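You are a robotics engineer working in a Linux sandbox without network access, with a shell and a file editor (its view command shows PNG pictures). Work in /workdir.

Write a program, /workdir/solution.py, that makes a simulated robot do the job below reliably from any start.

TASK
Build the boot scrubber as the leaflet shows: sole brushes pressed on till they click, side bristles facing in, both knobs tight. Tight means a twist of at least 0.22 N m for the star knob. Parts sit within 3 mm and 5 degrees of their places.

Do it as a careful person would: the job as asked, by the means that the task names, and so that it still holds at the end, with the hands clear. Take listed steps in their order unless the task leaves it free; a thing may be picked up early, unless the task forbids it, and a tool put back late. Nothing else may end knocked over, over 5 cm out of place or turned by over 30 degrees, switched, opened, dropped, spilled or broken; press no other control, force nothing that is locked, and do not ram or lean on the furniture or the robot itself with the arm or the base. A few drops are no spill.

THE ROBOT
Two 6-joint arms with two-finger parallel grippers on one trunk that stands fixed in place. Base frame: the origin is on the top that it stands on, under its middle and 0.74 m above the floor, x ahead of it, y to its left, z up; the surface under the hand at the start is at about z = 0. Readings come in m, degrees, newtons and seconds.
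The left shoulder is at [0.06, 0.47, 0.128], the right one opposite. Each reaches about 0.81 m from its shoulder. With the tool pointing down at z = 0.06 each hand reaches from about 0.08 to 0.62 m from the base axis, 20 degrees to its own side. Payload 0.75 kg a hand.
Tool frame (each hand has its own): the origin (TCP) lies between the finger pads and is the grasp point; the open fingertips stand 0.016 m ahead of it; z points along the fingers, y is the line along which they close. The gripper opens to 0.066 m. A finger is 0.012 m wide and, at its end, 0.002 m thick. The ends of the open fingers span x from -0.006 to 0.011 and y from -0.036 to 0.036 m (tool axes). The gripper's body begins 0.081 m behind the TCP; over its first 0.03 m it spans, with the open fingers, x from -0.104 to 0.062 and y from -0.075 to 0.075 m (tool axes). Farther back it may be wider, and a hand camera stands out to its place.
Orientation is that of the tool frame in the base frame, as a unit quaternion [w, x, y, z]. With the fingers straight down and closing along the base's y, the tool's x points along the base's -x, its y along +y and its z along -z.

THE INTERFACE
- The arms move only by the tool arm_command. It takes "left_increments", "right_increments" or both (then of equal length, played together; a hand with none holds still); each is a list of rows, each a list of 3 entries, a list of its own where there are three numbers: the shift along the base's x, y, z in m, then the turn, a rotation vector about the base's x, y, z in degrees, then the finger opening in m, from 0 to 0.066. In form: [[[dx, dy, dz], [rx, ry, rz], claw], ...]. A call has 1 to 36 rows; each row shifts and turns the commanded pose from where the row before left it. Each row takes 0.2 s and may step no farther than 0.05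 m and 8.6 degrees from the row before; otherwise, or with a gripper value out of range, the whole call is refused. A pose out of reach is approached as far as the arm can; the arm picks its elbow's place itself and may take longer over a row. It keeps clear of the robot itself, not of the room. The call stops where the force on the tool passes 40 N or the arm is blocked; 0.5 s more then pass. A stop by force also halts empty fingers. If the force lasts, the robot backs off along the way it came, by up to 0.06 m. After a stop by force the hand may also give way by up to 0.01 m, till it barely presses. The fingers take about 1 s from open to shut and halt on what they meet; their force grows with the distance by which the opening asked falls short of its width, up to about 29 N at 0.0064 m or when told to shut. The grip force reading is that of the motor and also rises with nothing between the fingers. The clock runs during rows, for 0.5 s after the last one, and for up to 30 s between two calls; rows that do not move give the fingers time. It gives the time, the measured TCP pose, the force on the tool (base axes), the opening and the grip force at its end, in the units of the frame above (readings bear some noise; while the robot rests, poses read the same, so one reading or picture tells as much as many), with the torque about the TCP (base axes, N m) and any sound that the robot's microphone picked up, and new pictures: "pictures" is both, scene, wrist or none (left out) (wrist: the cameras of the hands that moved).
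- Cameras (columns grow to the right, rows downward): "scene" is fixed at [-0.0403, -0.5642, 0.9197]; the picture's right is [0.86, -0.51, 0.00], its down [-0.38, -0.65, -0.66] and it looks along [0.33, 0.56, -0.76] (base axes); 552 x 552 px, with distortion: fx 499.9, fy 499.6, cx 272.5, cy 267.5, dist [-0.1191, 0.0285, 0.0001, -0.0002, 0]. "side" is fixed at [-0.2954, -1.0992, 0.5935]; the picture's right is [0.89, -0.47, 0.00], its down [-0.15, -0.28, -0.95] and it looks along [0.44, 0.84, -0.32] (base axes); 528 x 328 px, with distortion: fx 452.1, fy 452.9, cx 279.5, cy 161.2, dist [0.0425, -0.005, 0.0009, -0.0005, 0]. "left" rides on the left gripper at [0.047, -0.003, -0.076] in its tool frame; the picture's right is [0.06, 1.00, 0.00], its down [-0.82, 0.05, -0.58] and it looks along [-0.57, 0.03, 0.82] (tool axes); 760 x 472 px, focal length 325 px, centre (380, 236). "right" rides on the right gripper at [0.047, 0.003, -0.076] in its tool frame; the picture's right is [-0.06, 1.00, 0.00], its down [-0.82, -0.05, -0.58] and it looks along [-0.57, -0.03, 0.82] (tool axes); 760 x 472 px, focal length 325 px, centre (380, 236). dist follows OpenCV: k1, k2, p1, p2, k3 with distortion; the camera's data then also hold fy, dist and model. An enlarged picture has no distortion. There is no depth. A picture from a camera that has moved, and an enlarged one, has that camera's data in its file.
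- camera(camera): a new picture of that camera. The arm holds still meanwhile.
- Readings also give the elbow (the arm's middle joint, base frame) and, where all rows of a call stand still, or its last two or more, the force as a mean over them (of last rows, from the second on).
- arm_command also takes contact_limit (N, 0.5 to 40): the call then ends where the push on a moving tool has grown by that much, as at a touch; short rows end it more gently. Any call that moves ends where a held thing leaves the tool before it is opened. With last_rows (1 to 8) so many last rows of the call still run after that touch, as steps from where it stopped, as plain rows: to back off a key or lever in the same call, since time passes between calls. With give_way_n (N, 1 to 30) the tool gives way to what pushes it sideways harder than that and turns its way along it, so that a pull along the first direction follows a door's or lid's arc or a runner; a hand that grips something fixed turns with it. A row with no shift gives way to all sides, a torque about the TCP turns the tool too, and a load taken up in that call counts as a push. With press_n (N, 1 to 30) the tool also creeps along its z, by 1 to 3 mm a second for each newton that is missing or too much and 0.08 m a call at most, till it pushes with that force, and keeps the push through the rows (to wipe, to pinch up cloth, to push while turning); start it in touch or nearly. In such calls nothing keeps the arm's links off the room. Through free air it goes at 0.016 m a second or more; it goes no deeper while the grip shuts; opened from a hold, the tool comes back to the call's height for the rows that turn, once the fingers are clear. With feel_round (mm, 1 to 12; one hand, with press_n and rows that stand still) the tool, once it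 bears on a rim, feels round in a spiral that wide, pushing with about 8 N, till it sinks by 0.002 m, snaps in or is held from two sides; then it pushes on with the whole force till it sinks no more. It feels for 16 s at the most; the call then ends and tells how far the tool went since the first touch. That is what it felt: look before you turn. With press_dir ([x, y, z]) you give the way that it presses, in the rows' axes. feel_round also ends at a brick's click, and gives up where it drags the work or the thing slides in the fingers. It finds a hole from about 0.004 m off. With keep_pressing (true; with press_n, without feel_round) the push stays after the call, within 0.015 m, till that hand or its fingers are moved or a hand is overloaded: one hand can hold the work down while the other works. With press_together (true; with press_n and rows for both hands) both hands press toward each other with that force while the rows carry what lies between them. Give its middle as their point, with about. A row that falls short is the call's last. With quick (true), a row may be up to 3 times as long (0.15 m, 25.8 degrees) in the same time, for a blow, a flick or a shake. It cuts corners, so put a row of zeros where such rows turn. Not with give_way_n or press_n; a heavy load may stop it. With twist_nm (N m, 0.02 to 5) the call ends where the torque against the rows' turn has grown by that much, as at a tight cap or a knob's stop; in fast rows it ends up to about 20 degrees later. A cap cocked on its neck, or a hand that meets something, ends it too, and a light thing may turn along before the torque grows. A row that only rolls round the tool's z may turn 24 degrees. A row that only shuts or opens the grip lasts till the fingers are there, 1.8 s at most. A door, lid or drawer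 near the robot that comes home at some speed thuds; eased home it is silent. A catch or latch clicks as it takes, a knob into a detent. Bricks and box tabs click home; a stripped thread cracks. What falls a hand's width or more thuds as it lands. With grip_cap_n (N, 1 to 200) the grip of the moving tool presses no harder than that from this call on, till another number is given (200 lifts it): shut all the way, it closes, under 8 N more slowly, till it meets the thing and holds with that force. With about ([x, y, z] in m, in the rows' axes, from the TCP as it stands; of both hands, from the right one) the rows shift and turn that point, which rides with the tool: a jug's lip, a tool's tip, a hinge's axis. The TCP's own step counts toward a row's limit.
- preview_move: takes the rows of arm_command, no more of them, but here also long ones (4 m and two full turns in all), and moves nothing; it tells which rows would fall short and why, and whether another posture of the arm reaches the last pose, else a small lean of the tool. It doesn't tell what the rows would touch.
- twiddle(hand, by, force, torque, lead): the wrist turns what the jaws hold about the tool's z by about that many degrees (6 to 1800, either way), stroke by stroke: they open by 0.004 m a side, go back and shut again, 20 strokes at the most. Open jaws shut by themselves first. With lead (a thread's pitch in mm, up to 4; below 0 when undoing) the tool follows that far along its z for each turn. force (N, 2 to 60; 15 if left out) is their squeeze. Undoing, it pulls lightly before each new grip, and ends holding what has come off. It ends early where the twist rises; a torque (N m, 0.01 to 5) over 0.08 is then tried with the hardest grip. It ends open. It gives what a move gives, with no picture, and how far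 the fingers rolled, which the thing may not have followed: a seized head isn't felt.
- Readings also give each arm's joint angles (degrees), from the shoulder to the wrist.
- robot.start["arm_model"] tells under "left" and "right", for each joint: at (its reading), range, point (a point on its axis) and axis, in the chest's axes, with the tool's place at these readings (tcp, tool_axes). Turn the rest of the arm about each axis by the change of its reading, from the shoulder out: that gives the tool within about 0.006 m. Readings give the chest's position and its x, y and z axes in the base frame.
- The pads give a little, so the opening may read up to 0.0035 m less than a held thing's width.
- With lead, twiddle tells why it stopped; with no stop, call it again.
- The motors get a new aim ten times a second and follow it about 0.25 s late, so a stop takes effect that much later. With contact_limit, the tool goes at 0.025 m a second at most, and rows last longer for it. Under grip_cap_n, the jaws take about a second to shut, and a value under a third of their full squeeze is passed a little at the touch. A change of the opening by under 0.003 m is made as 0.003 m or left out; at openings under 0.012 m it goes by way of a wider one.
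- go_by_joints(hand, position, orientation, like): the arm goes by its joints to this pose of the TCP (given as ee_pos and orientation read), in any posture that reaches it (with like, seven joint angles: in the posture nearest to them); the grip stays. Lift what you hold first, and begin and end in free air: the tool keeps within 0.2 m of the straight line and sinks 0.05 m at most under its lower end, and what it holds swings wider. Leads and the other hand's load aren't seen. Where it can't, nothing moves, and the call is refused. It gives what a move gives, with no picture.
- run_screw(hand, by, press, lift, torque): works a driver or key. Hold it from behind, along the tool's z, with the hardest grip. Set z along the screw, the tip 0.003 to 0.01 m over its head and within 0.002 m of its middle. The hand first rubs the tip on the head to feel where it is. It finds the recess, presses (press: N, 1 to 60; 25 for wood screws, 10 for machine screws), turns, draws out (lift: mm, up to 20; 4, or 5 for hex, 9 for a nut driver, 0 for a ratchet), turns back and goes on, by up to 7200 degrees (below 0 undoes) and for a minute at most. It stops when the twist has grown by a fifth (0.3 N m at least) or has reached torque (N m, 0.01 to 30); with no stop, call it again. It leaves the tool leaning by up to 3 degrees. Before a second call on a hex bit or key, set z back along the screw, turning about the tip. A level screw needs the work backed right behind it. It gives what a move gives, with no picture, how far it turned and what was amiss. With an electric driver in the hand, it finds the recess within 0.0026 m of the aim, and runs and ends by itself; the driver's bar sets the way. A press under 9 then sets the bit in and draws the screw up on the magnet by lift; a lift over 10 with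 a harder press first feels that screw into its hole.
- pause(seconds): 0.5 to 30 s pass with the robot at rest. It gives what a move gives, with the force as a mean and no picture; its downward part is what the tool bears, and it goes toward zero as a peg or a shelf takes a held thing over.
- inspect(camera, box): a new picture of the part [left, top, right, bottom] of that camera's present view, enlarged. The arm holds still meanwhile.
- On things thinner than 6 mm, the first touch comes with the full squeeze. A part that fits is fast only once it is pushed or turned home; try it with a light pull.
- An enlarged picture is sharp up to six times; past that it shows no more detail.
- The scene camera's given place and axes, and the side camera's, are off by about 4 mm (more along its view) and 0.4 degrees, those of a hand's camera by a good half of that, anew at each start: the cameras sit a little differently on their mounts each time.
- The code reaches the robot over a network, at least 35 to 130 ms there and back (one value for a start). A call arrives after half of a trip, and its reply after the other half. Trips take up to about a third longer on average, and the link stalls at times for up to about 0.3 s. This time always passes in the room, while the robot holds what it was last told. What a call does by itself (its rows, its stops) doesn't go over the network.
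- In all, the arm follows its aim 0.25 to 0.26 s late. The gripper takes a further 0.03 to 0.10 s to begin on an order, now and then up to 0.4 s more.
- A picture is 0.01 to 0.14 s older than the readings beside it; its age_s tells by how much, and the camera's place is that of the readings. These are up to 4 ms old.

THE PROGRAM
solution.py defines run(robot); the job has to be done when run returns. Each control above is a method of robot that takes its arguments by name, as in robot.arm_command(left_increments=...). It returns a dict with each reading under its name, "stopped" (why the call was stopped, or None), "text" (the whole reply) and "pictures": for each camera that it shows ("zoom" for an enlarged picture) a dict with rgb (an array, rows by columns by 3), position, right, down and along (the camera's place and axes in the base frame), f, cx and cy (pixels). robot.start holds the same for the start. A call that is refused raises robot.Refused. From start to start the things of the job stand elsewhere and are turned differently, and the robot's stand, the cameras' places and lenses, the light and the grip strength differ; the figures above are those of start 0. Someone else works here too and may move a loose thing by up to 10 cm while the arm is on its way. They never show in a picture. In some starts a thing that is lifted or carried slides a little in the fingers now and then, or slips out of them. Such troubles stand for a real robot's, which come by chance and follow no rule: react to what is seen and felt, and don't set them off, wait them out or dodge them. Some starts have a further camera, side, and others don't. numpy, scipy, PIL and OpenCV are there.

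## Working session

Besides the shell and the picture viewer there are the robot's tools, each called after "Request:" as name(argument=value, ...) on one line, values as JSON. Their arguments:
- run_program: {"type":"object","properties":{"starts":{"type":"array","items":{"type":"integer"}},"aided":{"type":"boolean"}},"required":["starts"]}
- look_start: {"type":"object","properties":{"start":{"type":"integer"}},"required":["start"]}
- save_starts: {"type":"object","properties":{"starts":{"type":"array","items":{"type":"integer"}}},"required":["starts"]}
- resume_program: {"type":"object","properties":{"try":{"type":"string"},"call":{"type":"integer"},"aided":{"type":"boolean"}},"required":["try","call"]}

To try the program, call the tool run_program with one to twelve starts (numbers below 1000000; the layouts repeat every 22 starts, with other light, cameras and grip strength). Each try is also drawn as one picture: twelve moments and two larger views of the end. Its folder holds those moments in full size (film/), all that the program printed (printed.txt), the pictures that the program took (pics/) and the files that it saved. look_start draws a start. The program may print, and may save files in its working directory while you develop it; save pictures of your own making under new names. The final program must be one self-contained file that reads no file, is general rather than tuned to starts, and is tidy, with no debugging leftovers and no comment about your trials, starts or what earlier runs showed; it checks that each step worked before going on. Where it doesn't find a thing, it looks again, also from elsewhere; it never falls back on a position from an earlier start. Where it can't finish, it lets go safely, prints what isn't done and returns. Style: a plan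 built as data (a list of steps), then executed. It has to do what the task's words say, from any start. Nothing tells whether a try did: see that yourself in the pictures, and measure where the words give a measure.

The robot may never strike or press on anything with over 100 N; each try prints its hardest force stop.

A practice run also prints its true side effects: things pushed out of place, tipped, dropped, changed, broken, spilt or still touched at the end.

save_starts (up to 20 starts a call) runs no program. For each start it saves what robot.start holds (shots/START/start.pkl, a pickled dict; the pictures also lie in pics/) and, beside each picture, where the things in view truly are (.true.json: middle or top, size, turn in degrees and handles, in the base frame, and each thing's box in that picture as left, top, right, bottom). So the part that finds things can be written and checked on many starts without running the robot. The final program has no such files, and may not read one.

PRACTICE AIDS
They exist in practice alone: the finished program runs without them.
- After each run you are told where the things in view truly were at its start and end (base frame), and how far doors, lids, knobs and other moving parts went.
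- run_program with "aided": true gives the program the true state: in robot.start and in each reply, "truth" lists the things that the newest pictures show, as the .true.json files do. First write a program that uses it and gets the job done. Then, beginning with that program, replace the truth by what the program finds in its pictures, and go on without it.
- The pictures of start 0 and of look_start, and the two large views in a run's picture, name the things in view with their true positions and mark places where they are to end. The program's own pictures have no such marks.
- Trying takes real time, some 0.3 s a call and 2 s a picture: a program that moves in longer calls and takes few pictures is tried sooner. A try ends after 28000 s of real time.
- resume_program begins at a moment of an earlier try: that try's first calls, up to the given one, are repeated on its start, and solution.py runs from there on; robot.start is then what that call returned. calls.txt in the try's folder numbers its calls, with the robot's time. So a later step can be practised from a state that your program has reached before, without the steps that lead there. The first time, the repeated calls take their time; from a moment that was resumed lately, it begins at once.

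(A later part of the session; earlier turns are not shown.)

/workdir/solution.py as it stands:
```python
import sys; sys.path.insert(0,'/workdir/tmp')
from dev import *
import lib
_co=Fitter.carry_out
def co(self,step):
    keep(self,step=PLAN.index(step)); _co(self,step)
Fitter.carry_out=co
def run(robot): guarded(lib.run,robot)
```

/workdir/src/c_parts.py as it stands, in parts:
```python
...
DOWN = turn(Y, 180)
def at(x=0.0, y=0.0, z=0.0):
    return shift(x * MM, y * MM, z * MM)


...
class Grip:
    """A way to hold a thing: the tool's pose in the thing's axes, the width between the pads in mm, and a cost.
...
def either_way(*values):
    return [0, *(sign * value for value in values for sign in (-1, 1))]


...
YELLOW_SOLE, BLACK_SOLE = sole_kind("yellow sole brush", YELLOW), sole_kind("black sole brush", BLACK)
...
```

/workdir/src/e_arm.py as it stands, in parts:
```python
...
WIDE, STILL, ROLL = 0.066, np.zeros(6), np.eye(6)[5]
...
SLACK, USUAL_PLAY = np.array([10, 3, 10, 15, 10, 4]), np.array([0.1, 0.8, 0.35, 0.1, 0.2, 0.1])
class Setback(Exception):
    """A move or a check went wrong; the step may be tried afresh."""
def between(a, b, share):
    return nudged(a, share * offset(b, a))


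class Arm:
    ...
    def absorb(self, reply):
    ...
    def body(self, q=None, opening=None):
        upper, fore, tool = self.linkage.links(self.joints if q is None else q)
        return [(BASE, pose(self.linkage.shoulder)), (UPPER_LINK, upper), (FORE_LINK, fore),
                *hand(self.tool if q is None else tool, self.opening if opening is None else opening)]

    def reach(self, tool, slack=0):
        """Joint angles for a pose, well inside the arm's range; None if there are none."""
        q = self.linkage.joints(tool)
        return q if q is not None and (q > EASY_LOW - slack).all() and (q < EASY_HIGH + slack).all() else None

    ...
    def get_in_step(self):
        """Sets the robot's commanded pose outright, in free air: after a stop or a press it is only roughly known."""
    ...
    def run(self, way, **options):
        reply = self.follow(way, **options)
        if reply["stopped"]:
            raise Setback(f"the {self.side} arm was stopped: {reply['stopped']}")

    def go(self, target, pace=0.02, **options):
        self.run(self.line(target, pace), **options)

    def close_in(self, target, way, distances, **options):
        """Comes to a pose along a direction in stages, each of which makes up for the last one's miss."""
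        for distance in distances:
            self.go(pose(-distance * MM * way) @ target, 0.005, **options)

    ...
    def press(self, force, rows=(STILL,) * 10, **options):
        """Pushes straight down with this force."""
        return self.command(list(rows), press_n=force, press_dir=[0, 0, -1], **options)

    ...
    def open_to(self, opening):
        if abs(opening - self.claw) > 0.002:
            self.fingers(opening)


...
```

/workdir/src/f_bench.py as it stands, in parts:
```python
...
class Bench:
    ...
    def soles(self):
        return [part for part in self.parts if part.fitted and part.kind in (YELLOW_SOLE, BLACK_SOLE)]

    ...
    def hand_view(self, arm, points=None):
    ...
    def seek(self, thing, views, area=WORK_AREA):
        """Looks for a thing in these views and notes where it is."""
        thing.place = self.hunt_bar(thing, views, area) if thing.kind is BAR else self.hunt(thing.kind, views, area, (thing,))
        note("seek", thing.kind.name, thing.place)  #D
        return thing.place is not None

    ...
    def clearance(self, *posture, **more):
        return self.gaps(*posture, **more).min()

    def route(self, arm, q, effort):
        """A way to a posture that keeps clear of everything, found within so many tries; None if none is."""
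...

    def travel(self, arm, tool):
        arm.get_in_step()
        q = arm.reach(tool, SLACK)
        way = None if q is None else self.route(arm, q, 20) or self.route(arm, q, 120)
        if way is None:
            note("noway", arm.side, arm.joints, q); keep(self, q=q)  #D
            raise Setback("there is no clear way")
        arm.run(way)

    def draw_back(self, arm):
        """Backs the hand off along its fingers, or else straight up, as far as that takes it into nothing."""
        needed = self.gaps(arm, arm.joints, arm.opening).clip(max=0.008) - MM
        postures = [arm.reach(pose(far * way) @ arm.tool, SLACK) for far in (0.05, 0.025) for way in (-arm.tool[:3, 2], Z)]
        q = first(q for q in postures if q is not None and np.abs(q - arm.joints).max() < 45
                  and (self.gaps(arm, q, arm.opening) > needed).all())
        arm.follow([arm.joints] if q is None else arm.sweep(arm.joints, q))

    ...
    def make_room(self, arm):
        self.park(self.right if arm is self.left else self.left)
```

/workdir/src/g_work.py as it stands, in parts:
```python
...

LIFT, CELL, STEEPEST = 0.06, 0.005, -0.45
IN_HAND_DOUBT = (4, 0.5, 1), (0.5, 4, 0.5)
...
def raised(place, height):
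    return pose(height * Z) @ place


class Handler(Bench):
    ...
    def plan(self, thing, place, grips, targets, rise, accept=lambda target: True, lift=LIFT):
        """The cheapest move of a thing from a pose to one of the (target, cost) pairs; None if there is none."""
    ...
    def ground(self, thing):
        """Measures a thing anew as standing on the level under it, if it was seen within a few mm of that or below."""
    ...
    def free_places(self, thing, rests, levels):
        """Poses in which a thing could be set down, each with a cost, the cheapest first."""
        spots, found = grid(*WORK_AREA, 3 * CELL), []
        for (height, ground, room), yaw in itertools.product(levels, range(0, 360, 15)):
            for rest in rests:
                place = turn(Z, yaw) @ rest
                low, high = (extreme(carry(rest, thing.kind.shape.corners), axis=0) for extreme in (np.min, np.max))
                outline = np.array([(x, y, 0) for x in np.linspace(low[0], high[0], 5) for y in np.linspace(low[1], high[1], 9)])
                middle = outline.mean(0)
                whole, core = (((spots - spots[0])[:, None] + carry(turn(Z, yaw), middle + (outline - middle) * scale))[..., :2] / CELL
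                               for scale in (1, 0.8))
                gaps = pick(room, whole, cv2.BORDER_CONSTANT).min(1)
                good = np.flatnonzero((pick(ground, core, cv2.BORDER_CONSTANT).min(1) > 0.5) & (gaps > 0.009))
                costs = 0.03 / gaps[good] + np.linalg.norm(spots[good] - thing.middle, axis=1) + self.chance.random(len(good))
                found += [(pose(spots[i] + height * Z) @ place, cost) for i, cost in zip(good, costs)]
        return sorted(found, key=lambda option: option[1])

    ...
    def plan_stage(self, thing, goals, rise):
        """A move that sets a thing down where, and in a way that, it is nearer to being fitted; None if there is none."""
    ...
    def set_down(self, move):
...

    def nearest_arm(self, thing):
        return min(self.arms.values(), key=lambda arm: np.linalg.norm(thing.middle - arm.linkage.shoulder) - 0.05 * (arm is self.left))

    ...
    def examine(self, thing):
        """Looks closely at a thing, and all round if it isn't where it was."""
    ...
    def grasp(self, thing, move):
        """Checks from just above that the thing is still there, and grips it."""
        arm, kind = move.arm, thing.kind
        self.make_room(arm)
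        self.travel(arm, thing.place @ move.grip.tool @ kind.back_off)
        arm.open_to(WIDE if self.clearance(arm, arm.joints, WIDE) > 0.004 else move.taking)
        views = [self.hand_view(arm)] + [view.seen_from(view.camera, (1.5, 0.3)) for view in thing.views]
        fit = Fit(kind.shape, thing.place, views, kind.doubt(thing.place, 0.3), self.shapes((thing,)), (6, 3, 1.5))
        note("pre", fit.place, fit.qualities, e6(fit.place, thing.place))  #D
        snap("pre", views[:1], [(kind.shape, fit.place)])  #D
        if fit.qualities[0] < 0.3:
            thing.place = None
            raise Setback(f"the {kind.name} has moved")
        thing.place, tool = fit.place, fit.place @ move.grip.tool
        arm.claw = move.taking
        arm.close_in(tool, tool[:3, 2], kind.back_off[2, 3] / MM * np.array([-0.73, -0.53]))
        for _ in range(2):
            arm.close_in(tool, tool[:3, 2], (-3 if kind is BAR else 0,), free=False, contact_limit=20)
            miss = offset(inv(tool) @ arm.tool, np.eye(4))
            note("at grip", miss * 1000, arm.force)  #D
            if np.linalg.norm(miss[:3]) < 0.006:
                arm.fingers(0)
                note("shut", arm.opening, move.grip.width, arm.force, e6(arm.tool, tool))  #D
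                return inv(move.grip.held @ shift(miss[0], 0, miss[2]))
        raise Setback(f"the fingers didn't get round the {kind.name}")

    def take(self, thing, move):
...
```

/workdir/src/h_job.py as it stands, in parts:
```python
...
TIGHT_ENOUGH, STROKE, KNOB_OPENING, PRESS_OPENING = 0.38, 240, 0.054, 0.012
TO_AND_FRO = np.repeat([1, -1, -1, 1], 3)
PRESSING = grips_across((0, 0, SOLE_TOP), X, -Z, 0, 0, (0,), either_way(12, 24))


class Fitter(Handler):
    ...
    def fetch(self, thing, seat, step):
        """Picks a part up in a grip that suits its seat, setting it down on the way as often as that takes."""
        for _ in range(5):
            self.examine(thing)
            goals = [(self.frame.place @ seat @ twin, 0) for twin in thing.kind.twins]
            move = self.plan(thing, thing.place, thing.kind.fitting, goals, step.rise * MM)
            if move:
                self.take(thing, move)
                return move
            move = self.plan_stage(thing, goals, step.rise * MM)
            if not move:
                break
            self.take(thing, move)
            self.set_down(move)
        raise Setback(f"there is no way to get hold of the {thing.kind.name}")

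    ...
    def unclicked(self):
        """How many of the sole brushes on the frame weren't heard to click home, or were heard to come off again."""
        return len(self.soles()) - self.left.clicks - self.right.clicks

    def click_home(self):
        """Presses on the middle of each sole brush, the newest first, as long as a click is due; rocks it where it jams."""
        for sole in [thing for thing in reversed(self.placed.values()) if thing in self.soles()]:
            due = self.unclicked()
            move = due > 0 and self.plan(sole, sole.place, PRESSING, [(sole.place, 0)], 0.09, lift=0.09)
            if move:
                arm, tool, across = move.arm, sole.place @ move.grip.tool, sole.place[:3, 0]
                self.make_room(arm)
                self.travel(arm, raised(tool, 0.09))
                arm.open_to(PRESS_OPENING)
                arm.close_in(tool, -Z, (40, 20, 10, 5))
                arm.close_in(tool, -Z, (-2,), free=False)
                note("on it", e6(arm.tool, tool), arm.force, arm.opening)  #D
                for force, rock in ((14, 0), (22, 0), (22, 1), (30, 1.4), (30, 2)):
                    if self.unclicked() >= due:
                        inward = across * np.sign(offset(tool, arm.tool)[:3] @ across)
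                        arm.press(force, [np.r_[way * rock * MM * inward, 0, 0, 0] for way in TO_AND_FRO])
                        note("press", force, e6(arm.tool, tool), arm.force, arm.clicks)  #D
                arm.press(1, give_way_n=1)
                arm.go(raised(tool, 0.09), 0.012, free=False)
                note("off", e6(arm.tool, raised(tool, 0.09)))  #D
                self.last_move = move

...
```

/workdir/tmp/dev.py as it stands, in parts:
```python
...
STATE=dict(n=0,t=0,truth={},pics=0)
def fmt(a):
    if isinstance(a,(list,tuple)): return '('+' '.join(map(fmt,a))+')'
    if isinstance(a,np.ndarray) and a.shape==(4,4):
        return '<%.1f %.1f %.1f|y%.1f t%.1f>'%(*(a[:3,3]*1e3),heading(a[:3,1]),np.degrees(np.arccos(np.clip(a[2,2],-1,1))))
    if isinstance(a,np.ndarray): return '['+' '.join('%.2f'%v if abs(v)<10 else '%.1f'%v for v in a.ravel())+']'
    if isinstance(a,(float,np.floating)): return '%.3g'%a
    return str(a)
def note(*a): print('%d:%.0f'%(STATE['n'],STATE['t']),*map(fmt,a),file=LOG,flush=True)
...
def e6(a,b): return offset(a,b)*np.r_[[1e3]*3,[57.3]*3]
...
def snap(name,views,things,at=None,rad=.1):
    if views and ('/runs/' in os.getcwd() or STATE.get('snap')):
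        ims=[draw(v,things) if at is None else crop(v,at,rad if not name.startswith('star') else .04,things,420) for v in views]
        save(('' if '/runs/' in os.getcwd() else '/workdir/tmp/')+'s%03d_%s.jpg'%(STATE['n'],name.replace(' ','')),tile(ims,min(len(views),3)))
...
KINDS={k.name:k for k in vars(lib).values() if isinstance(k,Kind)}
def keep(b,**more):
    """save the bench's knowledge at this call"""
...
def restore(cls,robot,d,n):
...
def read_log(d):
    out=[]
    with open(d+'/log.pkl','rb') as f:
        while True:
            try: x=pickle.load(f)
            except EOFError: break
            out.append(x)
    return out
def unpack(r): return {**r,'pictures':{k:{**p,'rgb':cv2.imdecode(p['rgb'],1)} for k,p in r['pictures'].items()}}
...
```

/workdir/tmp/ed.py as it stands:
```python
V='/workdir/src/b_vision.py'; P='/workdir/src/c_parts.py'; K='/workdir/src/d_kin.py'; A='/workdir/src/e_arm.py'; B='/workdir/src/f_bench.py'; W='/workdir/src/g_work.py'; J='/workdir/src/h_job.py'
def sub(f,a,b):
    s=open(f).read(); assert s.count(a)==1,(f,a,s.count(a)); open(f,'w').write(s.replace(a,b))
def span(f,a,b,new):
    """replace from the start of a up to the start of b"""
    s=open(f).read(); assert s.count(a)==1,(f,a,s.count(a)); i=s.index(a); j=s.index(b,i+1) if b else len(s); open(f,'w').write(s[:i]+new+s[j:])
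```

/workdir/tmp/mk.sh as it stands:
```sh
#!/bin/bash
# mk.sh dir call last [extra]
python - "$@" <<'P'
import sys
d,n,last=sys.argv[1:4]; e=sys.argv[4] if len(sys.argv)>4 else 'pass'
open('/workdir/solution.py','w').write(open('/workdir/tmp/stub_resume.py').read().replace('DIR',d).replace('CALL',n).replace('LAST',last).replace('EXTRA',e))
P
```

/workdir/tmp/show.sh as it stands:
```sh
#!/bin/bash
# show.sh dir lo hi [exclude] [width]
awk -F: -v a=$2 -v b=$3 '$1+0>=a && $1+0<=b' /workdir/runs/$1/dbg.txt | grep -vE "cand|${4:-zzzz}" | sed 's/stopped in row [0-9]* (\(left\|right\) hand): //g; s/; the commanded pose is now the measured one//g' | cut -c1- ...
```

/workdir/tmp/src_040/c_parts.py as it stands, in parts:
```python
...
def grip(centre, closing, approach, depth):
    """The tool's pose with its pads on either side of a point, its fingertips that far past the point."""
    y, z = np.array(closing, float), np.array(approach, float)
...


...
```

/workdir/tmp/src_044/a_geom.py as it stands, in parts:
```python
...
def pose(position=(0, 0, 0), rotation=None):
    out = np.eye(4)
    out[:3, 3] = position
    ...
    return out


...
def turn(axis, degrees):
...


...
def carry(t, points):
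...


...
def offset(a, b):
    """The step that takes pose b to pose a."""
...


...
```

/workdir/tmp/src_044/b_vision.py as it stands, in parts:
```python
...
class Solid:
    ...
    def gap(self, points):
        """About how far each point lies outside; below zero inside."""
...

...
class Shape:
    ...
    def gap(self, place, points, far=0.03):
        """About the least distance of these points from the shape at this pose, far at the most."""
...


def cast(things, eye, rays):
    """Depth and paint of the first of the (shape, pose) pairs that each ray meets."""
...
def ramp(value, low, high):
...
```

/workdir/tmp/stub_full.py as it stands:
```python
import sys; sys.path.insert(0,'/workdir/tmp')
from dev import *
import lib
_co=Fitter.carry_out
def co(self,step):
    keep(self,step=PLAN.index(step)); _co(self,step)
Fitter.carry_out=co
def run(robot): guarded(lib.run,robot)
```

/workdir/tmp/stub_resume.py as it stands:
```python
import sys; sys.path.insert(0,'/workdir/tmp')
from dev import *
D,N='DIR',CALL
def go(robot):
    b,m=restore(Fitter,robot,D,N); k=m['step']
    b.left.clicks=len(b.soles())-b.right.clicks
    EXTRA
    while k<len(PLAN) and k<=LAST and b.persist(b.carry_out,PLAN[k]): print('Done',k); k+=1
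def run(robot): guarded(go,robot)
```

```bash
cd /workdir/tmp; cat > e46.py <<'E'
from ed import *
span(B,'    def travel(self, arm, tool):','    def draw_back','''    def travel(self, arm, tool, opening=None):
        """Takes the hand to a pose; the fingers narrow to the opening before it sets out, or widen to it once it is there."""
        opening = opening or arm.claw
        arm.open_to(min(opening, arm.claw))
        arm.get_in_step()
        q = arm.reach(tool, SLACK)
        way = None if q is None else self.route(arm, q, 20) or self.route(arm, q, 120)
        if way is None:
            note("noway", arm.side, arm.joints, q); keep(self, q=q)  #D
            raise Setback("there is no clear way")
        arm.run(way)
        arm.open_to(opening)

''')
sub(W,'''        self.travel(arm, thing.place @ move.grip.tool @ kind.back_off)
        arm.open_to(WIDE if self.clearance(arm, arm.joints, WIDE) > 0.004 else move.taking)
''','''        back = thing.place @ move.grip.tool @ kind.back_off
        self.travel(arm, back, WIDE if self.clearance(arm, arm.reach(back, SLACK), WIDE) > 0.004 else move.taking)
''')
sub(J,'''                self.travel(arm, raised(tool, 0.09))
                arm.open_to(PRESS_OPENING)
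''','''                self.travel(arm, raised(tool, 0.09), PRESS_OPENING)
''')
sub(W,'''    def nearest_arm(self, thing):''','''    def plan_drag(self, thing):
        """A move that draws a thing, with the fingertips on top of it, to where it can be gripped; None if there is none."""
        kind, above = thing.kind, thing.middle + 0.2 * Z
        shapes = self.room + self.shapes((thing,)) + [arm.body()[0] for arm in self.arms.values()]
        top = above - Z * min(0.2, *cast([(kind.shape, thing.place)], above, -Z[None])[0])
        grips = [Grip(inv(thing.place) @ pose(top) @ turn(Z, yaw) @ turn(Y, lean) @ DOWN @ at(z=-16), 0, abs(lean) / 20)
                 for yaw in range(0, 360, 30) for lean in either_way(18, 36)]

        def gaps(step):
            return np.array([shape.gap(place, carry(thing.place, kind.shape.probes) + step) for shape, place in shapes])

        needed, steps = gaps(0).clip(max=0.003) - 0.002, [far * turn(Z, way)[:3, 0] for far in (0.04, 0.07) for way in range(0, 360, 30)]
        places = [pose(step) @ thing.place for step in steps if all((gaps(step * k / 4) > needed).all() for k in range(1, 5))]
        targets = [(place, move.cost) for place in places if (move := self.plan(thing, place, kind.grips + kind.rough, [(place, 0)], 0))]
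        return self.plan(thing, thing.place, grips, targets, 0.04) if targets else None

    def drag(self, thing, move):
        arm, tool = move.arm, thing.place @ move.grip.tool
        self.make_room(arm)
        self.travel(arm, tool @ thing.kind.back_off, move.leaving)
        arm.close_in(tool, tool[:3, 2], (20, 9))
        arm.close_in(tool, tool[:3, 2], (0,), free=False)
        arm.press(5, [STILL] * 6 + [offset(move.target, thing.place) / 18] * 18 + [STILL] * 2)
        note("dragged", e6(arm.tool, tool), e6(move.target, thing.place), arm.force)  #D
        arm.press(1, give_way_n=1)
        thing.place = between(thing.place, move.target, 0.7)
        arm.go(raised(arm.tool, 0.04), 0.012, free=False)

    def nearest_arm(self, thing):''')
sub(W,'''                costs = 0.03 / gaps[good] + np.linalg.norm(spots[good] - thing.middle, axis=1) + self.chance.random(len(good))
''','''                costs = 0.03 / gaps[good] + np.linalg.norm(spots[good] - thing.middle, axis=1) + self.chance.random(len(good))
                costs += ramp(spots[good, 1], *NEAR_THE_WALL)
''')
sub(W,'LIFT, CELL, STEEPEST = 0.06, 0.005, -0.45','LIFT, CELL, STEEPEST, NEAR_THE_WALL = 0.06, 0.005, -0.45, (0.45, 0.53)')
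span(J,'        for _ in range(5):\n            self.examine(thing)','        raise Setback(f"there is no way to get hold of the {thing.kind.name}")','''        for _ in range(6):
            self.examine(thing)
            goals = [(self.frame.place @ seat @ twin, 0) for twin in thing.kind.twins]
            if move := self.plan(thing, thing.place, thing.kind.fitting, goals, step.rise * MM):
                self.take(thing, move)
                return move
            if move := self.plan_stage(thing, goals, step.rise * MM):
                self.take(thing, move)
                self.set_down(move)
            elif move := self.plan_drag(thing):
                self.drag(thing, move)
            else:
                break
''')
E
python e46.py; grep -n "def ramp" -A3 ../src/*.py; cat lib.py | head -20; cat > t91.py <<'E'
import sys,time; sys.path.insert(0,'/workdir/tmp')
from dev import *
d,n='044_start92',227; L=read_log('/workdir/runs/'+d)
class R:
    start=[x[2] for x in L[1:n+1] if 'left_ee_pos' in x[2]][-1]
    def preview_move(**k): return dict(text='')
b,m=restore(Fitter,R,d,n)
t=[p for p in b.parts if p.kind is BLACK_SOLE and not p.fitted][0]
t0=time.time(); m=b.plan_drag(t); print(time.time()-t0, fmt(t.place), fmt(m.target), fmt(t.place@m.grip.tool), m.taking, m.leaving)
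E
python t91.py | tail -12; cd ..; seq 0 21 | xargs -P 2 -n 1 python tmp/t23.py
```

```text
../src/b_vision.py:150:def ramp(value, low, high):
../src/b_vision.py-151-    return np.clip((value - low) / (high - low), 0, 1)
../src/b_vision.py-152-
../src/b_vision.py-153-
import sys,glob; sys.path.insert(0,'/workdir/tmp')
from util import *
for _f in sorted(glob.glob(__import__('os').environ.get('SRC','/workdir/src')+'/*.py')): exec(compile(open(_f).read(),_f,'exec'))
def campose(p):
    return pose(p['position'],Rotation.from_matrix(camR(p)).as_matrix())
def draw(view,things,edges=None,scale=1,img=None,col=(255,0,255)):
    im=cv2.resize(view.rgb,None,fx=scale,fy=scale,interpolation=cv2.INTER_CUBIC) if img is None else img
    for i,(sh,pl) in enumerate(things):
        e=Edges(view,sh,pl,[t for j,t in enumerate(things) if j!=i],reach=3)
        m=e.pull(np.zeros(len(e.index)),1.0)[2]
        for p,mm in zip(e.pixels,m): cv2.circle(im,tuple((((p+.5)*scale-.5)*16).astype(int).tolist()),14,col if mm>.1 else (255,255,0),-1,cv2.LINE_AA,4)
    return im
def tile(ims,cols):
    h=max(i.shape[0] for i in ims); w=max(i.shape[1] for i in ims); rows=(len(ims)+cols-1)//cols
    M=np.zeros((rows*h,cols*w,3),np.uint8)
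    for k,i in enumerate(ims): M[(k//cols)*h:(k//cols)*h+i.shape[0],(k%cols)*w:(k%cols)*w+i.shape[1]]=i
    return M
def fitcam(v,things,reaches=(40,20,10,5,4)):
    for reach in reaches:
        es=[Edges(v,sh,pl,[t for j,t in enumerate(things) if j!=i],reach=reach) for i,(sh,pl) in enumerate(things)]
227:0 preview <204.1 530.4 27.2|y85.0 t138.8> 0.054 
227:0 preview <231.7 512.3 64.8|y85.0 t138.8> 0.054 
227:0 preview <204.1 530.4 87.2|y85.0 t138.8> 0.054 
227:0 preview <199.6 529.9 29.2|y-95.0 t151.8> 0.054 
227:0 preview <212.9 510.4 73.3|y-95.0 t151.8> 0.054 
227:0 preview <199.6 529.9 89.2|y-95.0 t151.8> 0.054 
227:0 plan black sole brush 317
227:0 plan black sole brush 303 4.4 left <-17.7 0.0 19.2|y180.0 t78.0> <276.7 482.9 17.3|y174.8 t91.5> 0.066 0.056
227:0 plan black sole brush 300 -0.4 left <-18.0 0.0 22.5|y0.0 t90.0> <311.7 473.5 17.3|y174.8 t91.5> 0.066 0.056
227:0 plan black sole brush 304 4.2 left <-17.7 0.0 19.2|y180.0 t78.0> <346.7 482.9 17.3|y174.8 t91.5> 0.066 0.056
227:0 plan black sole brush 54 2.5 left <-26.4 -5.7 14.1|y-90.5 t60.0> <311.7 473.5 17.3|y174.8 t91.5> 0.022 0.011
13.620543956756592 <311.7 543.5 17.3|y174.8 t91.5> <311.7 473.5 17.3|y174.8 t91.5> <318.4 557.8 43.3|y30.0 t144.0> 0.022 0.011
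0 ye:l(48,49,-0)L+l0 bl:L+l1 bl:L+l1 mu:L si:r(37,-13,0)L[4s] si:R st:L+l st:L+l
1 ye:L+l0 bl:l(37,33,8)L[3s]+l1 bl:l(26,36,8)L[4s]+l1 mu:L si:r(40,-13,0)L[4s] si:R st:l(41,39,8)L+l st:L+l
2 ye:L+l0 bl:l(52,46,0)L[3s]+l1 bl:l(26,36,8)L[4s]+l1 mu:L si:r(20,-10,0)L si:R st:L+l st:L+l
4 ye:L+l0 bl:l(36,35,8)L[4s]+l1 bl:l(32,38,8)L[3s]+l1 mu:L si:r(22,-8,0)L si:R st:L+l st:L+l
3 ye:L+l0 bl:l(33,34,8)L[3s]+l1 bl:l(32,37,8)L[4s]+l1 mu:L si:r(23,-10,0)L si:R st:l(32,40,8)l(29,39,8)L[9s]+l st:L+l
5 ye:L+l0 bl:L+l1 bl:l(28,36,8)L[4s]+l1 mu:L si:L si:R st:L+l st:L+l
6 ye:L+l0 bl:L+l1 bl:l(29,38,8)L[3s]+l1 mu:L si:r(45,-12,0)R si:R st:l(38,37,8)L+l st:L+l
7 ye:l(16,29,0)L[3s]+l0 bl:l(55,43,0)L+l1 bl:l(55,43,0)L[3s]+l1 mu:L si:R si:R st:L+l st:L+l
9 ye:L+l0 bl:L+l1 bl:l(32,35,8)L[4s]+l1 mu:L si:R si:R st:l(29,42,8)L+l st:L+l
8 ye:l(55,45,-0)L+l0 bl:l(36,34,8)L[4s]+l1 bl:l(33,38,8)L[4s]+l1 mu:L si:r(29,-10,0)L[4s] si:R st:l(36,39,8)L+l st:L+l
10 ye:L+l0 bl:L+l1 bl:l(33,38,8)L[4s]+l1 mu:L si:r(40,-14,0)L[5s] si:R st:l(40,32,8)l(40,34,8)L[3s]+l st:L+l
11 ye:l(37,37,8)L+l0 bl:l(32,39,8)L[4s]+l1 bl:l(29,39,8)L[5s]+l1 mu:L si:r(41,-14,0)L[14s] si:R st:L+l st:L+l
12 ye:l(54,45,0)L+l0 bl:l(49,46,0)L[6s]+l1 bl:l(31,37,8)L[5s]+l1 mu:L si:R si:R st:L+l st:L+l
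13 ye:L+l0 bl:l(25,34,8)L+l1 bl:l(27,35,8)L[3s]+l1 mu:L si:R si:R st:L+l st:L+l
14 ye:L+l0 bl:l(27,37,8)L[5s]+l1 bl:l(31,39,8)L[4s]+l1 mu:L si:L si:R st:L+l st:L+l
15 ye:l(52,44,0)L+l0 bl:l(51,44,0)L[4s]+l1 bl:L+l1 mu:L si:r(30,-8,0)L si:R st:l(24,33,8)L+l st:L+l
16 ye:l(29,37,8)L+l0 bl:l(26,33,8)L[3s]+l1 bl:l(32,40,8)L[3s]+l1 mu:L si:L si:L st:L+l st:L+l
18 ye:L+l0 bl:l(26,35,8)L[4s]+l1 bl:l(34,34,8)L[4s]+l1 mu:L si:L si:r(38,-15,0)R[3s] st:L+l st:L+l
17 ye:l(60,45,0)l(58,43,0)L[4s]+l0 bl:l(39,34,8)L[10s]+l1 bl:L+l1 mu:L si:r(42,-13,0)L[3s] si:R st:l(34,40,8)l(35,39,8)L[4s]+l st:L+l
19 ye:l(55,45,0)L+l0 bl:L+l1 bl:l(29,37,8)L[3s]+l1 mu:L si:r(38,-13,0)R[4s] si:R st:L+l st:L+l
20 ye:L+l0 bl:L+l1 bl:l(27,38,8)L[4s]+l1 mu:L si:L si:R st:l(34,40,8)l(28,39,8)L[4s]+l st:L+l
21 ye:l(50,49,0)L+l0 bl:L+l1 bl:l(32,39,8)l(31,38,8)L[5s]+l1 mu:L si:R si:R st:L+l st:L+l
```

```bash
cd /workdir; tmp/mk.sh 044_start92 227 2
```

```text
(no output)
```

Request:
resume_program(try="044_start92", call=227)

```text
start 92: the program ran to its end; ended at 770 s after 124 calls; force stops 2, the hardest at 44 N; side effects: none; picture: runs/045_start92/film.png
truly, at the start (base frame, m): scrubber frame middle [0.271, 0.124, 0.061], turned -90.0 degrees; mud bar middle [0.441, 0.079, 0.038], turned -83.0 degrees; blue side brush middle [0.316, -0.1, 0.033], turned -83.0 degrees; blue side brush middle [0.326, -0.187, 0.033], turned -83.0 degrees; black sole brush middle [0.241, 0.366, 0.025], turned -91.0 degrees; yellow sole brush middle [0.29, 0.291, 0.031], turned -90.0 degrees; black sole brush middle [0.288, 0.501, 0.021], turned 108.0 degrees; star knob middle [0.546, 0.396, 0.015], turned 73.0 degrees; star knob middle [0.45, 0.496, 0.015], turned -155.0 degrees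; sole brush board middle [0.33, 0.355, 0.004], turned -90.0 degrees; yellow glove cap middle [0.4, -0.385, 0.036], turned -90.0 degrees; blower unit middle [0.316, -0.6, 0.043], turned -90.0 degrees; blue filter cover middle [0.26, -0.348, 0.022], turned -90.0 degrees; orange boot nozzle middle [0.383, -0.311, 0.048], turned -90.0 degrees; short tube middle [0.475, -0.385, 0.052], turned -90.0 degrees; long tube middle [0.475, -0.311, 0.082], turned -90.0 degrees
truly, at the end (base frame, m): scrubber frame middle [0.271, 0.124, 0.061], turned -90.0 degrees; mud bar middle [0.441, 0.079, 0.038], turned -83.0 degrees; blue side brush middle [0.316, -0.1, 0.033], turned -83.0 degrees; blue side brush middle [0.326, -0.187, 0.033], turned -83.0 degrees; black sole brush middle [0.289, 0.174, 0.031], turned 90.0 degrees; yellow sole brush middle [0.289, 0.124, 0.031], turned -90.0 degrees; black sole brush middle [0.289, 0.074, 0.031], turned -90.0 degrees; star knob middle [0.546, 0.396, 0.015], turned 73.0 degrees; star knob middle [0.45, 0.496, 0.015], turned -155.0 degrees; sole brush board middle [0.33, 0.355, 0.004], turned -90.0 degrees; air filter middle [0.26, -0.892, 0.019], turned 0.0 degrees; handle board middle [0.26, -1.08, 0.074], turned 0.0 degrees; long green panel middle [0.26, -1.12, 0.029], turned 0.0 degrees; orange boot nozzle middle [0.383, -0.889, 0.048], turned -90.0 degrees; filter board middle [0.36, -0.852, 0.012], turned -90.0 degrees; long green panel middle [0.26, -1.16, 0.029], turned 0.0 degrees
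Done 2
```

```bash
cd /workdir; tmp/show.sh 045_start92 227 400 "route|preview|in step|plan black sole brush [0-9]*$|stage|frame|stock" 190 | grep -v "plan black sole brush 3" | head -70
```

```text
232:506 seek black sole brush <311.6 542.9 17.5|y174.4 t91.3>
232:506 ground 0 [-1.63 -1.22 0.13 1.82] <311.3 542.7 19.0|y174.4 t91.2>
247:506 plan black sole brush 54 2.4 left <-26.3 -6.1 14.3|y-89.5 t60.3> <311.3 472.7 19.0|y174.4 t91.2> 0.022 0.011
253:539 dragged [-2.76 -65.1 4.71 0.52 0.15 -0.22] [0.00 -70.0 0.00 0.00 0.00 0.00] [-3.80 3.70 6.40]
261:554 seek black sole brush <307.0 488.0 16.7|y162.5 t91.4>
261:554 ground 0 [-1.05 -0.60 -0.51 -0.06] <307.0 488.0 17.1|y162.5 t91.4>
261:554 plan black sole brush 50 4.9 left <-17.8 -25.9 22.5|y0.0 t90.0> <305.0 398.0 17.8|y180.0 t32.0> 0.066 0.052
263:562 pre <306.3 486.4 16.8|y162.3 t91.5> (0.833 0.922 0.862) [-0.65 -1.59 -0.33 -0.05 0.10 -0.17]
266:568 at grip [-0.42 1.52 -1.09 -2.55 -0.04 -0.47] [0.30 -0.70 1.20]
267:570 shut 0.0442 0.045 [2.80 -0.60 6.60] [0.68 1.28 0.43 0.14 -0.05 -0.01]
268:572 lifted 0.0442 [-0.30 -0.30 -3.60]
272:581 set 2 [0.34 -0.39 2.44 -0.29 -0.25 0.01] [0.90 0.30 0.50]
273:582 set -2 [0.29 0.26 -0.65 0.19 0.10 -0.12] [0.20 -0.10 4.50]
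274:584 set -5 [0.30 0.24 -0.94 0.34 0.11 -0.13] [-1.70 -0.60 11.8]
276:587 let go <305.3 398.6 17.0|y179.7 t31.6> [0.20 -1.00 0.20] 2
282:601 seek black sole brush <304.9 399.2 2.3|y178.3 t0.2>
282:601 ground 0.00877 [2.11 2.12 2.51 2.52] <304.2 397.8 8.4|y178.7 t0.2>
282:601 plan black sole brush 59 3.2 left <0.0 -36.0 39.0|y0.0 t180.0> <288.0 76.1 8.0|y-179.1 t0.1> 0.054 0.043
284:607 pre <302.3 396.6 8.2|y178.5 t0.2> (0.716 0.772 0.595) [-1.99 -1.25 -0.18 -0.01 0.01 -0.25]
287:612 at grip [0.08 -1.40 0.06 8.90 1.06 -1.92] [-0.20 -0.40 0.90]
288:614 shut 0.0313 0.032 [-0.60 0.20 4.20] [-0.51 -1.20 -0.85 -0.39 0.18 0.11]
289:616 lifted 0.0313 [0.80 -0.10 -2.90]
289:616 KEPT 2 seat step
295:625 measure (0.553 0.685 0.66) [-1.59 -1.77 -0.28 -0.00 0.08 0.05] (0.64 0.888) [-3.91 0.32 1.24 -1.82 -0.39 0.37]
298:631 over [0.69 0.24 17.1 -0.19 -0.28 0.17]
299:633 lower 5 [0.14 -0.40 6.61 -0.19 0.08 -0.11] [1.90 -0.20 1.10] 0.0313
300:637 slid 6 0 [0.02 -0.42 1.71 -0.20 0.08 -0.24] [0.20 1.20 4.20] 0.0313
301:641 slid 6 0 [0.03 -0.52 1.72 -0.08 0.08 -0.12] [-1.80 2.60 8.60] 0.0313
302:644 eased [0.13 -0.31 1.73 0.04 0.19 -0.24] [0.30 -0.10 4.70]
303:645 let go <286.4 74.0 9.5|y-179.3 t0.3> [1.80 -2.30 4.80] 2
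304:647    ! arm_command None heard: pop (heard)
304:647 plan black sole brush 12 1.3 left <0.0 0.0 61.0|y180.0 t180.0> <286.4 74.0 9.5|y-179.3 t0.3> 0.022 0.011
313:669 on it [0.50 -0.75 2.92 -0.46 -0.38 0.11] [0.10 0.40 10.8] 0.0126
314:672    ! arm_command None heard: snap (heard)
314:672 press 14 [0.09 -0.86 1.91 -0.58 -0.38 0.11] [-1.90 1.60 17.0] 2
316:677 off [1.20 0.35 -10.9 0.85 0.33 0.22]
316:677 plan black sole brush 10 0.3 left <0.0 0.0 61.0|y0.0 t180.0> <286.5 177.0 7.9|y-179.0 t1.7> 0.022 0.011
324:696 on it [0.68 -1.63 2.84 -0.27 -0.17 0.12] [-2.20 2.10 18.3] 0.0113
325:699 press 14 [0.69 -1.44 2.84 -0.27 -0.40 0.12] [-1.60 1.10 16.6] 2
326:702 press 22 [0.75 -1.95 2.70 -0.73 -0.51 0.11] [-3.90 3.90 22.8] 2
327:705 press 22 [0.75 -2.06 2.58 -0.97 -0.85 -0.02] [-6.00 6.20 32.7] 2
328:708    ! arm_command the force on the tool passed its limit at 42 N (the readings are from after the stop) the force on the tool passed its limit at 42 N (the readings are from after the
328:708 press 30 [1.40 -2.79 2.71 -1.66 -1.17 -0.14] [-1.10 1.90 5.30] 2
329:712    ! arm_command the force on the tool passed its limit at 44 N (the readings are from after the stop) the force on the tool passed its limit at 44 N (the readings are from after the
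329:712 press 30 [3.52 -6.87 3.23 -3.52 -2.63 -0.19] [-0.20 2.00 4.60] 2
331:717 off [-0.88 0.00 -1.89 0.05 0.31 -0.09]
331:717 plan yellow sole brush 10 -0.5 left <0.0 0.0 61.0|y180.0 t180.0> <287.3 126.2 7.4|y-179.1 t0.2> 0.022 0.011
339:736 on it [-0.15 -1.11 4.34 -0.47 -0.18 -0.18] [-1.70 2.30 18.0] 0.0129
340:739    ! arm_command None heard: snap (heard stops so far)
340:739 press 14 [-0.36 -0.91 3.44 -0.47 -0.06 -0.18] [-0.90 2.80 15.5] 3
342:744 off [0.15 0.26 -7.97 1.21 0.61 0.18]
351:770 measure (0.879 0.89 0.702) [-2.13 -0.52 -0.52 -0.13 0.07 0.04] (0.575 0.776 0.887) [-1.36 -0.59 -0.85 0.33 0.24 0.17]
351:770 SEAT black sole brush 0.774 [0.07 -0.08 1.11 0.12 0.41 -0.05]
351:770 real 259 cpu 28
```

```bash
cd /workdir; grep -c "pop" runs/04[0-4]_*/dbg.txt | grep -v ":0"; for r in 042 044; do python tmp/t86.py $r; done | cut -c1-200; python tmp/t84.py 045_start92 "range(74,79)" | cut -c1-250
```

```text
042_start100 
  y l t180.0: * [14 ac-1.1 z-3.0 r-0.2 f-3/24] seat x0.09 z-0.24 ry0.42
  b l t180.0: * [14 ac0.9 z-2.2 r-0.2 f-1/13] seat x1.50 z-0.44 ry-1.37
  b l t180.0: * [14 ac0.3 z-2.8 r-0.1 f-1/24] seat x0.37 z0.30 ry-0.47
042_start89  * seat x-0.50 z-0.16 ry0.89
  b l t180.0: * [14 ac-0.7 z-1.2 r0.6 f1/13] seat x-0.37 z0.37 ry-0.02
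  b l t180.0: * [14 ac-0.4 z-0.1 r0.4 f4/13] seat x-0.16 z0.71 ry0.78
042_start91 
  y l t180.0: [14 ac-2.7 z-0.6 r0.5 f-0/14] [22 ac-4.4 z-0.9 r1.2 f4/24] [30 ac-5.5 z-0.8 r1.9 f4/30] [30 ac-5.5 z-0.8 r2.0 f3/30] seat x-1.53 z1.26 ry2.89
  y l t180.0: [14 ac-2.8 z0.8 r0.7 f-2/16] [22 ac-2.8 z0.8 r1.4 f1/22] [30 ac-3.1 z0.8 r1.9 f6/26] [30 ac-3.0 z0.8 r1.9 f2/30] seat x-1.03 z0.69 ry1.80
  y l t180.0: [14 ac-0.8 z1.8 r0.3 f1/15] [22 ac-1.2 z1.7 r0.6 f3/22] [30 ac-1.5 z1.5 r1.2 f6/35] [30 ac-1.4 z1.4 r1.3 f6/32] seat x-1.64 z0.39 ry2.54
  y l t180.0: [14 ac-2.5 z1.9 r0.5 f0/14] [22 ac-2.5 z1.8 r0.9 f2/23] [30 ac-2.5 z1.8 r1.3 f3/21] [30 ac-2.4 z1.7 r1.5 f4/27] * seat x-0.59 z-0.92 ry0.89
  b l t180.0: * [14 ac-1.0 z-0.2 r0.6 f-0/14] seat x-0.13 z0.38 ry0.22
  b l t180.0: * [14 ac-1.4 z0.3 r0.8 f1/12] seat x-0.53 z0.81 ry0.93
042_start97  * seat x0.59 z-0.14 ry-0.42
  b l t180.0: * [14 ac0.9 z1.3 r-0.4 f-2/14] seat x0.66 z-0.07 ry-0.53
  b l t180.0: * seat x0.18 z0.44 ry-1.06
042_start99 
  y l t180.0: [14 ac2.9 z-0.6 r-0.9 f-0/13] [22 ac2.8 z-0.7 r-1.4 f-3/23] [30 ac2.7 z-0.7 r-2.1 f-5/32] [30 ac2.6 z-0.7 r-2.2 f-4/31] seat x-1.06 z0.77 ry1.14
  y l t180.0: [14 ac1.2 z0.5 r-0.6 f-1/14] [22 ac1.3 z0.4 r-0.8 f-4/23] * [30 ac-0.8 z-0.4 r-0.8 f-9/35] seat x-0.44 z-0.63 ry0.03
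  b l t180.0: [14 ac-1.4 z-0.5 r0.7 f1/14] * [22 ac-0.6 z-1.4 r1.0 f3/23]
044_start104 
  y l t180.0: [14 ac-0.3 z0.1 r0.2 f-0/15] * [22 ac-0.4 z-0.8 r0.4 f2/22] seat x-0.15 z-0.55 ry-0.95
  b l t180.0: * [14 ac1.3 z-0.0 r-0.3 f-1/16] seat x-1.26 z-1.52 ry-0.76
  b l t180.0: [14 ac0.6 z2.2 r-0.1 f-1/17] * [22 ac0.7 z1.4 r-0.2 f-2/23] seat x-0.50 z-0.18 ry-0.03
044_start92 
  y l t180.0: * [14 ac-1.0 z2.1 r0.3 f3/20] seat x-0.28 z-0.49 ry0.16
  b l t180.0: * [14 ac-0.5 z1.8 r0.5 f3/20] seat x-1.05 z0.02 ry1.69
044_start94  * seat x-0.15 z-0.66 ry1.28
  b l t180.0: * seat x-0.40 z0.25 ry1.88
  b l t180.0: [14 ac1.5 z4.8 r-0.5 f-2/16] * [22 ac1.3 z3.9 r-0.7 f-5/23] seat x0.86 z0.01 ry-2.84
044_start96 
  y l t180.0: [14 ac1.3 z2.6 r-0.4 f-2/15] * [22 ac1.3 z1.9 r-0.9 f-5/23] seat x-0.33 z-0.38 ry-0.03
  b l t180.0: * [14 ac-0.3 z0.7 r0.3 f2/19] seat x-0.03 z0.19 ry0.73
  b l t180.0: * seat x-0.95 z-0.60 ry1.83
044_start98  * seat x-0.23 z-0.25 ry0.10
  b l t180.0: * [14 ac-0.9 z-0.7 r0.3 f1/14] seat x-0.06 z0.20 ry0.31
  b l t180.0: [14 ac-0.6 z0.0 r0.6 f-0/16] * [22 ac-1.5 z-1.0 r1.3 f5/25] seat x-0.07 z0.93 ry0.69
74 arm_command 18 {'press_n': 6, 'press_dir': [0, 0, -1], 'give_way_n': 2} [319.4 70.7 48.8] [55.8 27.6 85.7 3.20 64.2 54.6] [-1.80 2.60 8.60] 0.0313  []
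75 arm_command 10 {'press_n': 1, 'press_dir': [0, 0, -1], 'give_way_n': 1} [319.5 70.9 48.8] [55.8 27.6 85.6 3.20 64.4 54.5] [0.30 -0.10 4.70] 0.0313  []
76 arm_command 3 {} [319.1 70.2 48.6] [55.8 27.6 85.6 3.40 64.3 54.3] [1.80 -2.30 4.80] 0.0428  []
77 arm_command 7 {} [316.4 73.9 86.4] [55.7 24.9 82.4 3.50 71.3 54.2] [0.20 0.60 -1.80] 0.0432  ['heard: pop']
78 arm_command 3 {} [316.9 74.0 88.9] [55.6 24.8 82.1 3.70 71.8 54.0] [-0.20 -0.10 -1.40] 0.0122  []
```

```bash
cd /workdir/tmp; cat > e47.py <<'E'
from ed import *
span(J,'''        for sole in [thing for thing in reversed(self.placed.values()) if thing in self.soles()]:''','''            due = self.unclicked()''','''        soles = [thing for thing in reversed(self.placed.values()) if thing in self.soles()]
        for presses, sole in itertools.product(PRESSES, soles):
''')
sub(J,'for force, rock in ((14, 0), (22, 0), (22, 1), (30, 1.4), (30, 2)):','for force, rock in presses:')
sub(J,'TO_AND_FRO = np.repeat([1, -1, -1, 1], 3)\n','TO_AND_FRO = np.repeat([1, -1, -1, 1], 3)\nPRESSES = [(14, 0), (22, 0), (22, 1)], [(26, 1), (30, 1.4), (30, 2)]\n')
E
python e47.py; cd ..; tmp/show.sh 044_start98 490 530 "route|preview|in step|stage|frame|stock" 150 | head -30; cat > tmp/t92.py <<'E'
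import sys,time; sys.path.insert(0,'/workdir/tmp')
from dev import *
d,n,hi=sys.argv[1],int(sys.argv[2]),int(sys.argv[3]); L=read_log('/workdir/runs/'+d)
class R:
    start=[x[2] for x in L[1:n+1] if 'left_ee_pos' in x[2]][-1]
    def preview_move(**k): return dict(text='')
    def camera(camera): return unpack(R.cur)
b,m=restore(Fitter,R,d,n)
cams=[i for i in range(n,hi+1) if L[i][0]=='camera'][-2:]; views=[]
for i in cams:
    side=L[i][1]['camera']; a=b.arms[side]
    a.absorb([x[2] for x in L[1:i+1] if 'left_ee_pos' in x[2]][-1]); R.cur=L[i][2]; views.append(b.hand_view(a))
t=[p for p in b.parts if p.kind is KINDS[sys.argv[4]] and not p.fitted][0]; x,y=map(float,sys.argv[5:7]); b.setbacks=0
t0=time.time(); b.seek(t,views,[(x-.05,x+.05),(y-.05,y+.05)]); print(time.time()-t0)
STATE['snap']=1; snap('star',views,[(t.kind.shape,t.place)],t.middle); t.views=views; b.ground(t)
E
```

```text
491:1302 measure (0.851 0.593 0.608) [1.18 0.09 -0.66 0.02 -0.02 -0.00] (0.796 0.709 0.835) [-0.69 0.75 -7.71 0.31 -0.77 1.65]
491:1302 SEAT star knob 0.844 [0.08 -0.23 0.32 0.24 0.15 -12.5]
491:1302 KEPT 7 step
498:1311 seek star knob <509.0 375.1 28.6|y-63.2 t179.2>
498:1311 ground 0 [-0.19 -0.16 -0.16 -0.13] <509.0 375.0 28.7|y-63.2 t179.2>
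498:1311 plan star knob 0
498:1311 plan star knob 28 2.9 left <-7.8 4.5 -4.8|y-120.0 t55.0> <408.9 413.9 22.8|y-39.3 t80.0> 0.043 0.032
501:1326 pre <508.8 377.1 28.9|y-63.1 t179.3> (0.806 0.849 0.613) [-0.23 2.07 0.18 -0.22 -0.08 0.11]
504:1332 at grip [-0.33 0.35 -0.82 0.43 -4.70 4.08] [-0.40 -0.10 0.50]
505:1334 shut 0.0187 0.021 [-0.60 -0.30 1.90] [-0.38 0.07 0.42 0.31 -0.18 -0.17]
506:1336 lifted 0.0187 [-1.30 0.00 -1.30]
510:1348 set 2 [0.53 -0.01 1.96 -0.09 -0.09 -0.06] [-0.30 0.00 3.80]
511:1349 set -2 [0.53 -0.10 1.96 -0.31 -0.30 -0.16] [-2.50 1.50 9.60]
513:1352 let go <409.6 413.7 24.6|y-39.4 t80.0> [-1.00 -0.50 1.00] 3
519:1366 seek star knob <397.5 385.0 21.5|y-100.2 t76.4>
519:1366 ground 0.00789 [7.26 8.66 8.98 9.97] <397.6 385.2 20.7|y-99.8 t76.4>
519:1366 plan star knob 0
519:1366 plan star knob 34 2.6 left <0.0 7.4 28.2|y0.0 t125.0> <410.0 400.0 8.3|y-90.0 t0.0> 0.062 0.051
521:1377 pre <398.2 386.5 20.8|y-99.9 t76.4> (0.219 0.291 0.416) [0.55 1.25 0.05 -0.08 0.07 -0.37]
521:1377 SETBACK the star knob has moved
523:1380 noway left [-7.96 -7.23 123.4 24.7 60.2 79.0] [23.0 -13.9 95.0 -0.00 98.9 23.0]
523:1380 KEPT q
523:1380 SETBACK in recover there is no clear way
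523:1380 KEPT 7 step
526:1380 seek star knob <400.9 407.8 31.7|y-51.8 t150.1>
528:1380 noway left [-7.96 -7.23 123.4 24.7 60.2 79.0] [23.0 -13.9 95.0 -0.00 98.9 23.0]
528:1380 KEPT q
528:1380 SETBACK there is no clear way
530:1446 noway left [-10.2 -11.1 117.8 24.0 71.0 79.4] [23.0 -13.9 95.0 -0.00 98.9 23.0]
530:1446 KEPT q
```

```bash
cd /workdir; python tmp/t92.py 044_start98 491 519 "star knob" 0.41 0.41 | cut -c1-160; ls -t tmp/s*_star.jpg | head -1
```

```text
491:0   cand star knob <396.4 404.2 2.7|y142.8 t4.1> 0.266 0.829 1.98 0.71 0 0 0 2.85
491:0   cand star knob <391.0 403.6 36.2|y-71.7 t176.6> 0.149 0.785 1.93 0.597 0.44 1.93 0 2.43
491:0   cand star knob <380.3 408.6 20.0|y142.2 t65.3> 0.314 0.869 1.88 0.862 0 0 0 3.09
491:0   cand star knob <397.6 385.0 21.5|y-98.4 t76.7> 0.356 0.919 1.86 0.913 0.0137 1 4.53 2.72
491:0   cand star knob <411.8 409.6 13.8|y17.9 t67.7> 0.223 0.803 1.75 0.742 0 0 0 2.73
491:0   cand star knob <407.0 413.0 25.3|y-159.9 t90.3> 0.812 0.936 1.92 0.908 0.998 1 0 4.67
491:0   cand star knob <397.5 384.4 22.2|y-81.4 t79.3> 0.345 0.92 1.89 0.911 0.0156 1 3.68 2.75
491:0   cand star knob <380.2 411.0 24.3|y146.4 t81.6> 0.205 0.876 1.85 0.744 0 0 1.37 2.67
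491:0 seek star knob <407.0 413.0 25.3|y-159.9 t90.3>
0.6969170570373535
491:0 ground 0.00789 [7.02 7.06 7.08 7.12] <407.0 413.0 26.1|y-158.1 t90.4>
tmp/s491_star.jpg
```

```bash
cd /workdir; cp tmp/stub_full.py solution.py; rm -rf tmp/src_046; cp -r src tmp/src_046
```

```text
(no output)
```

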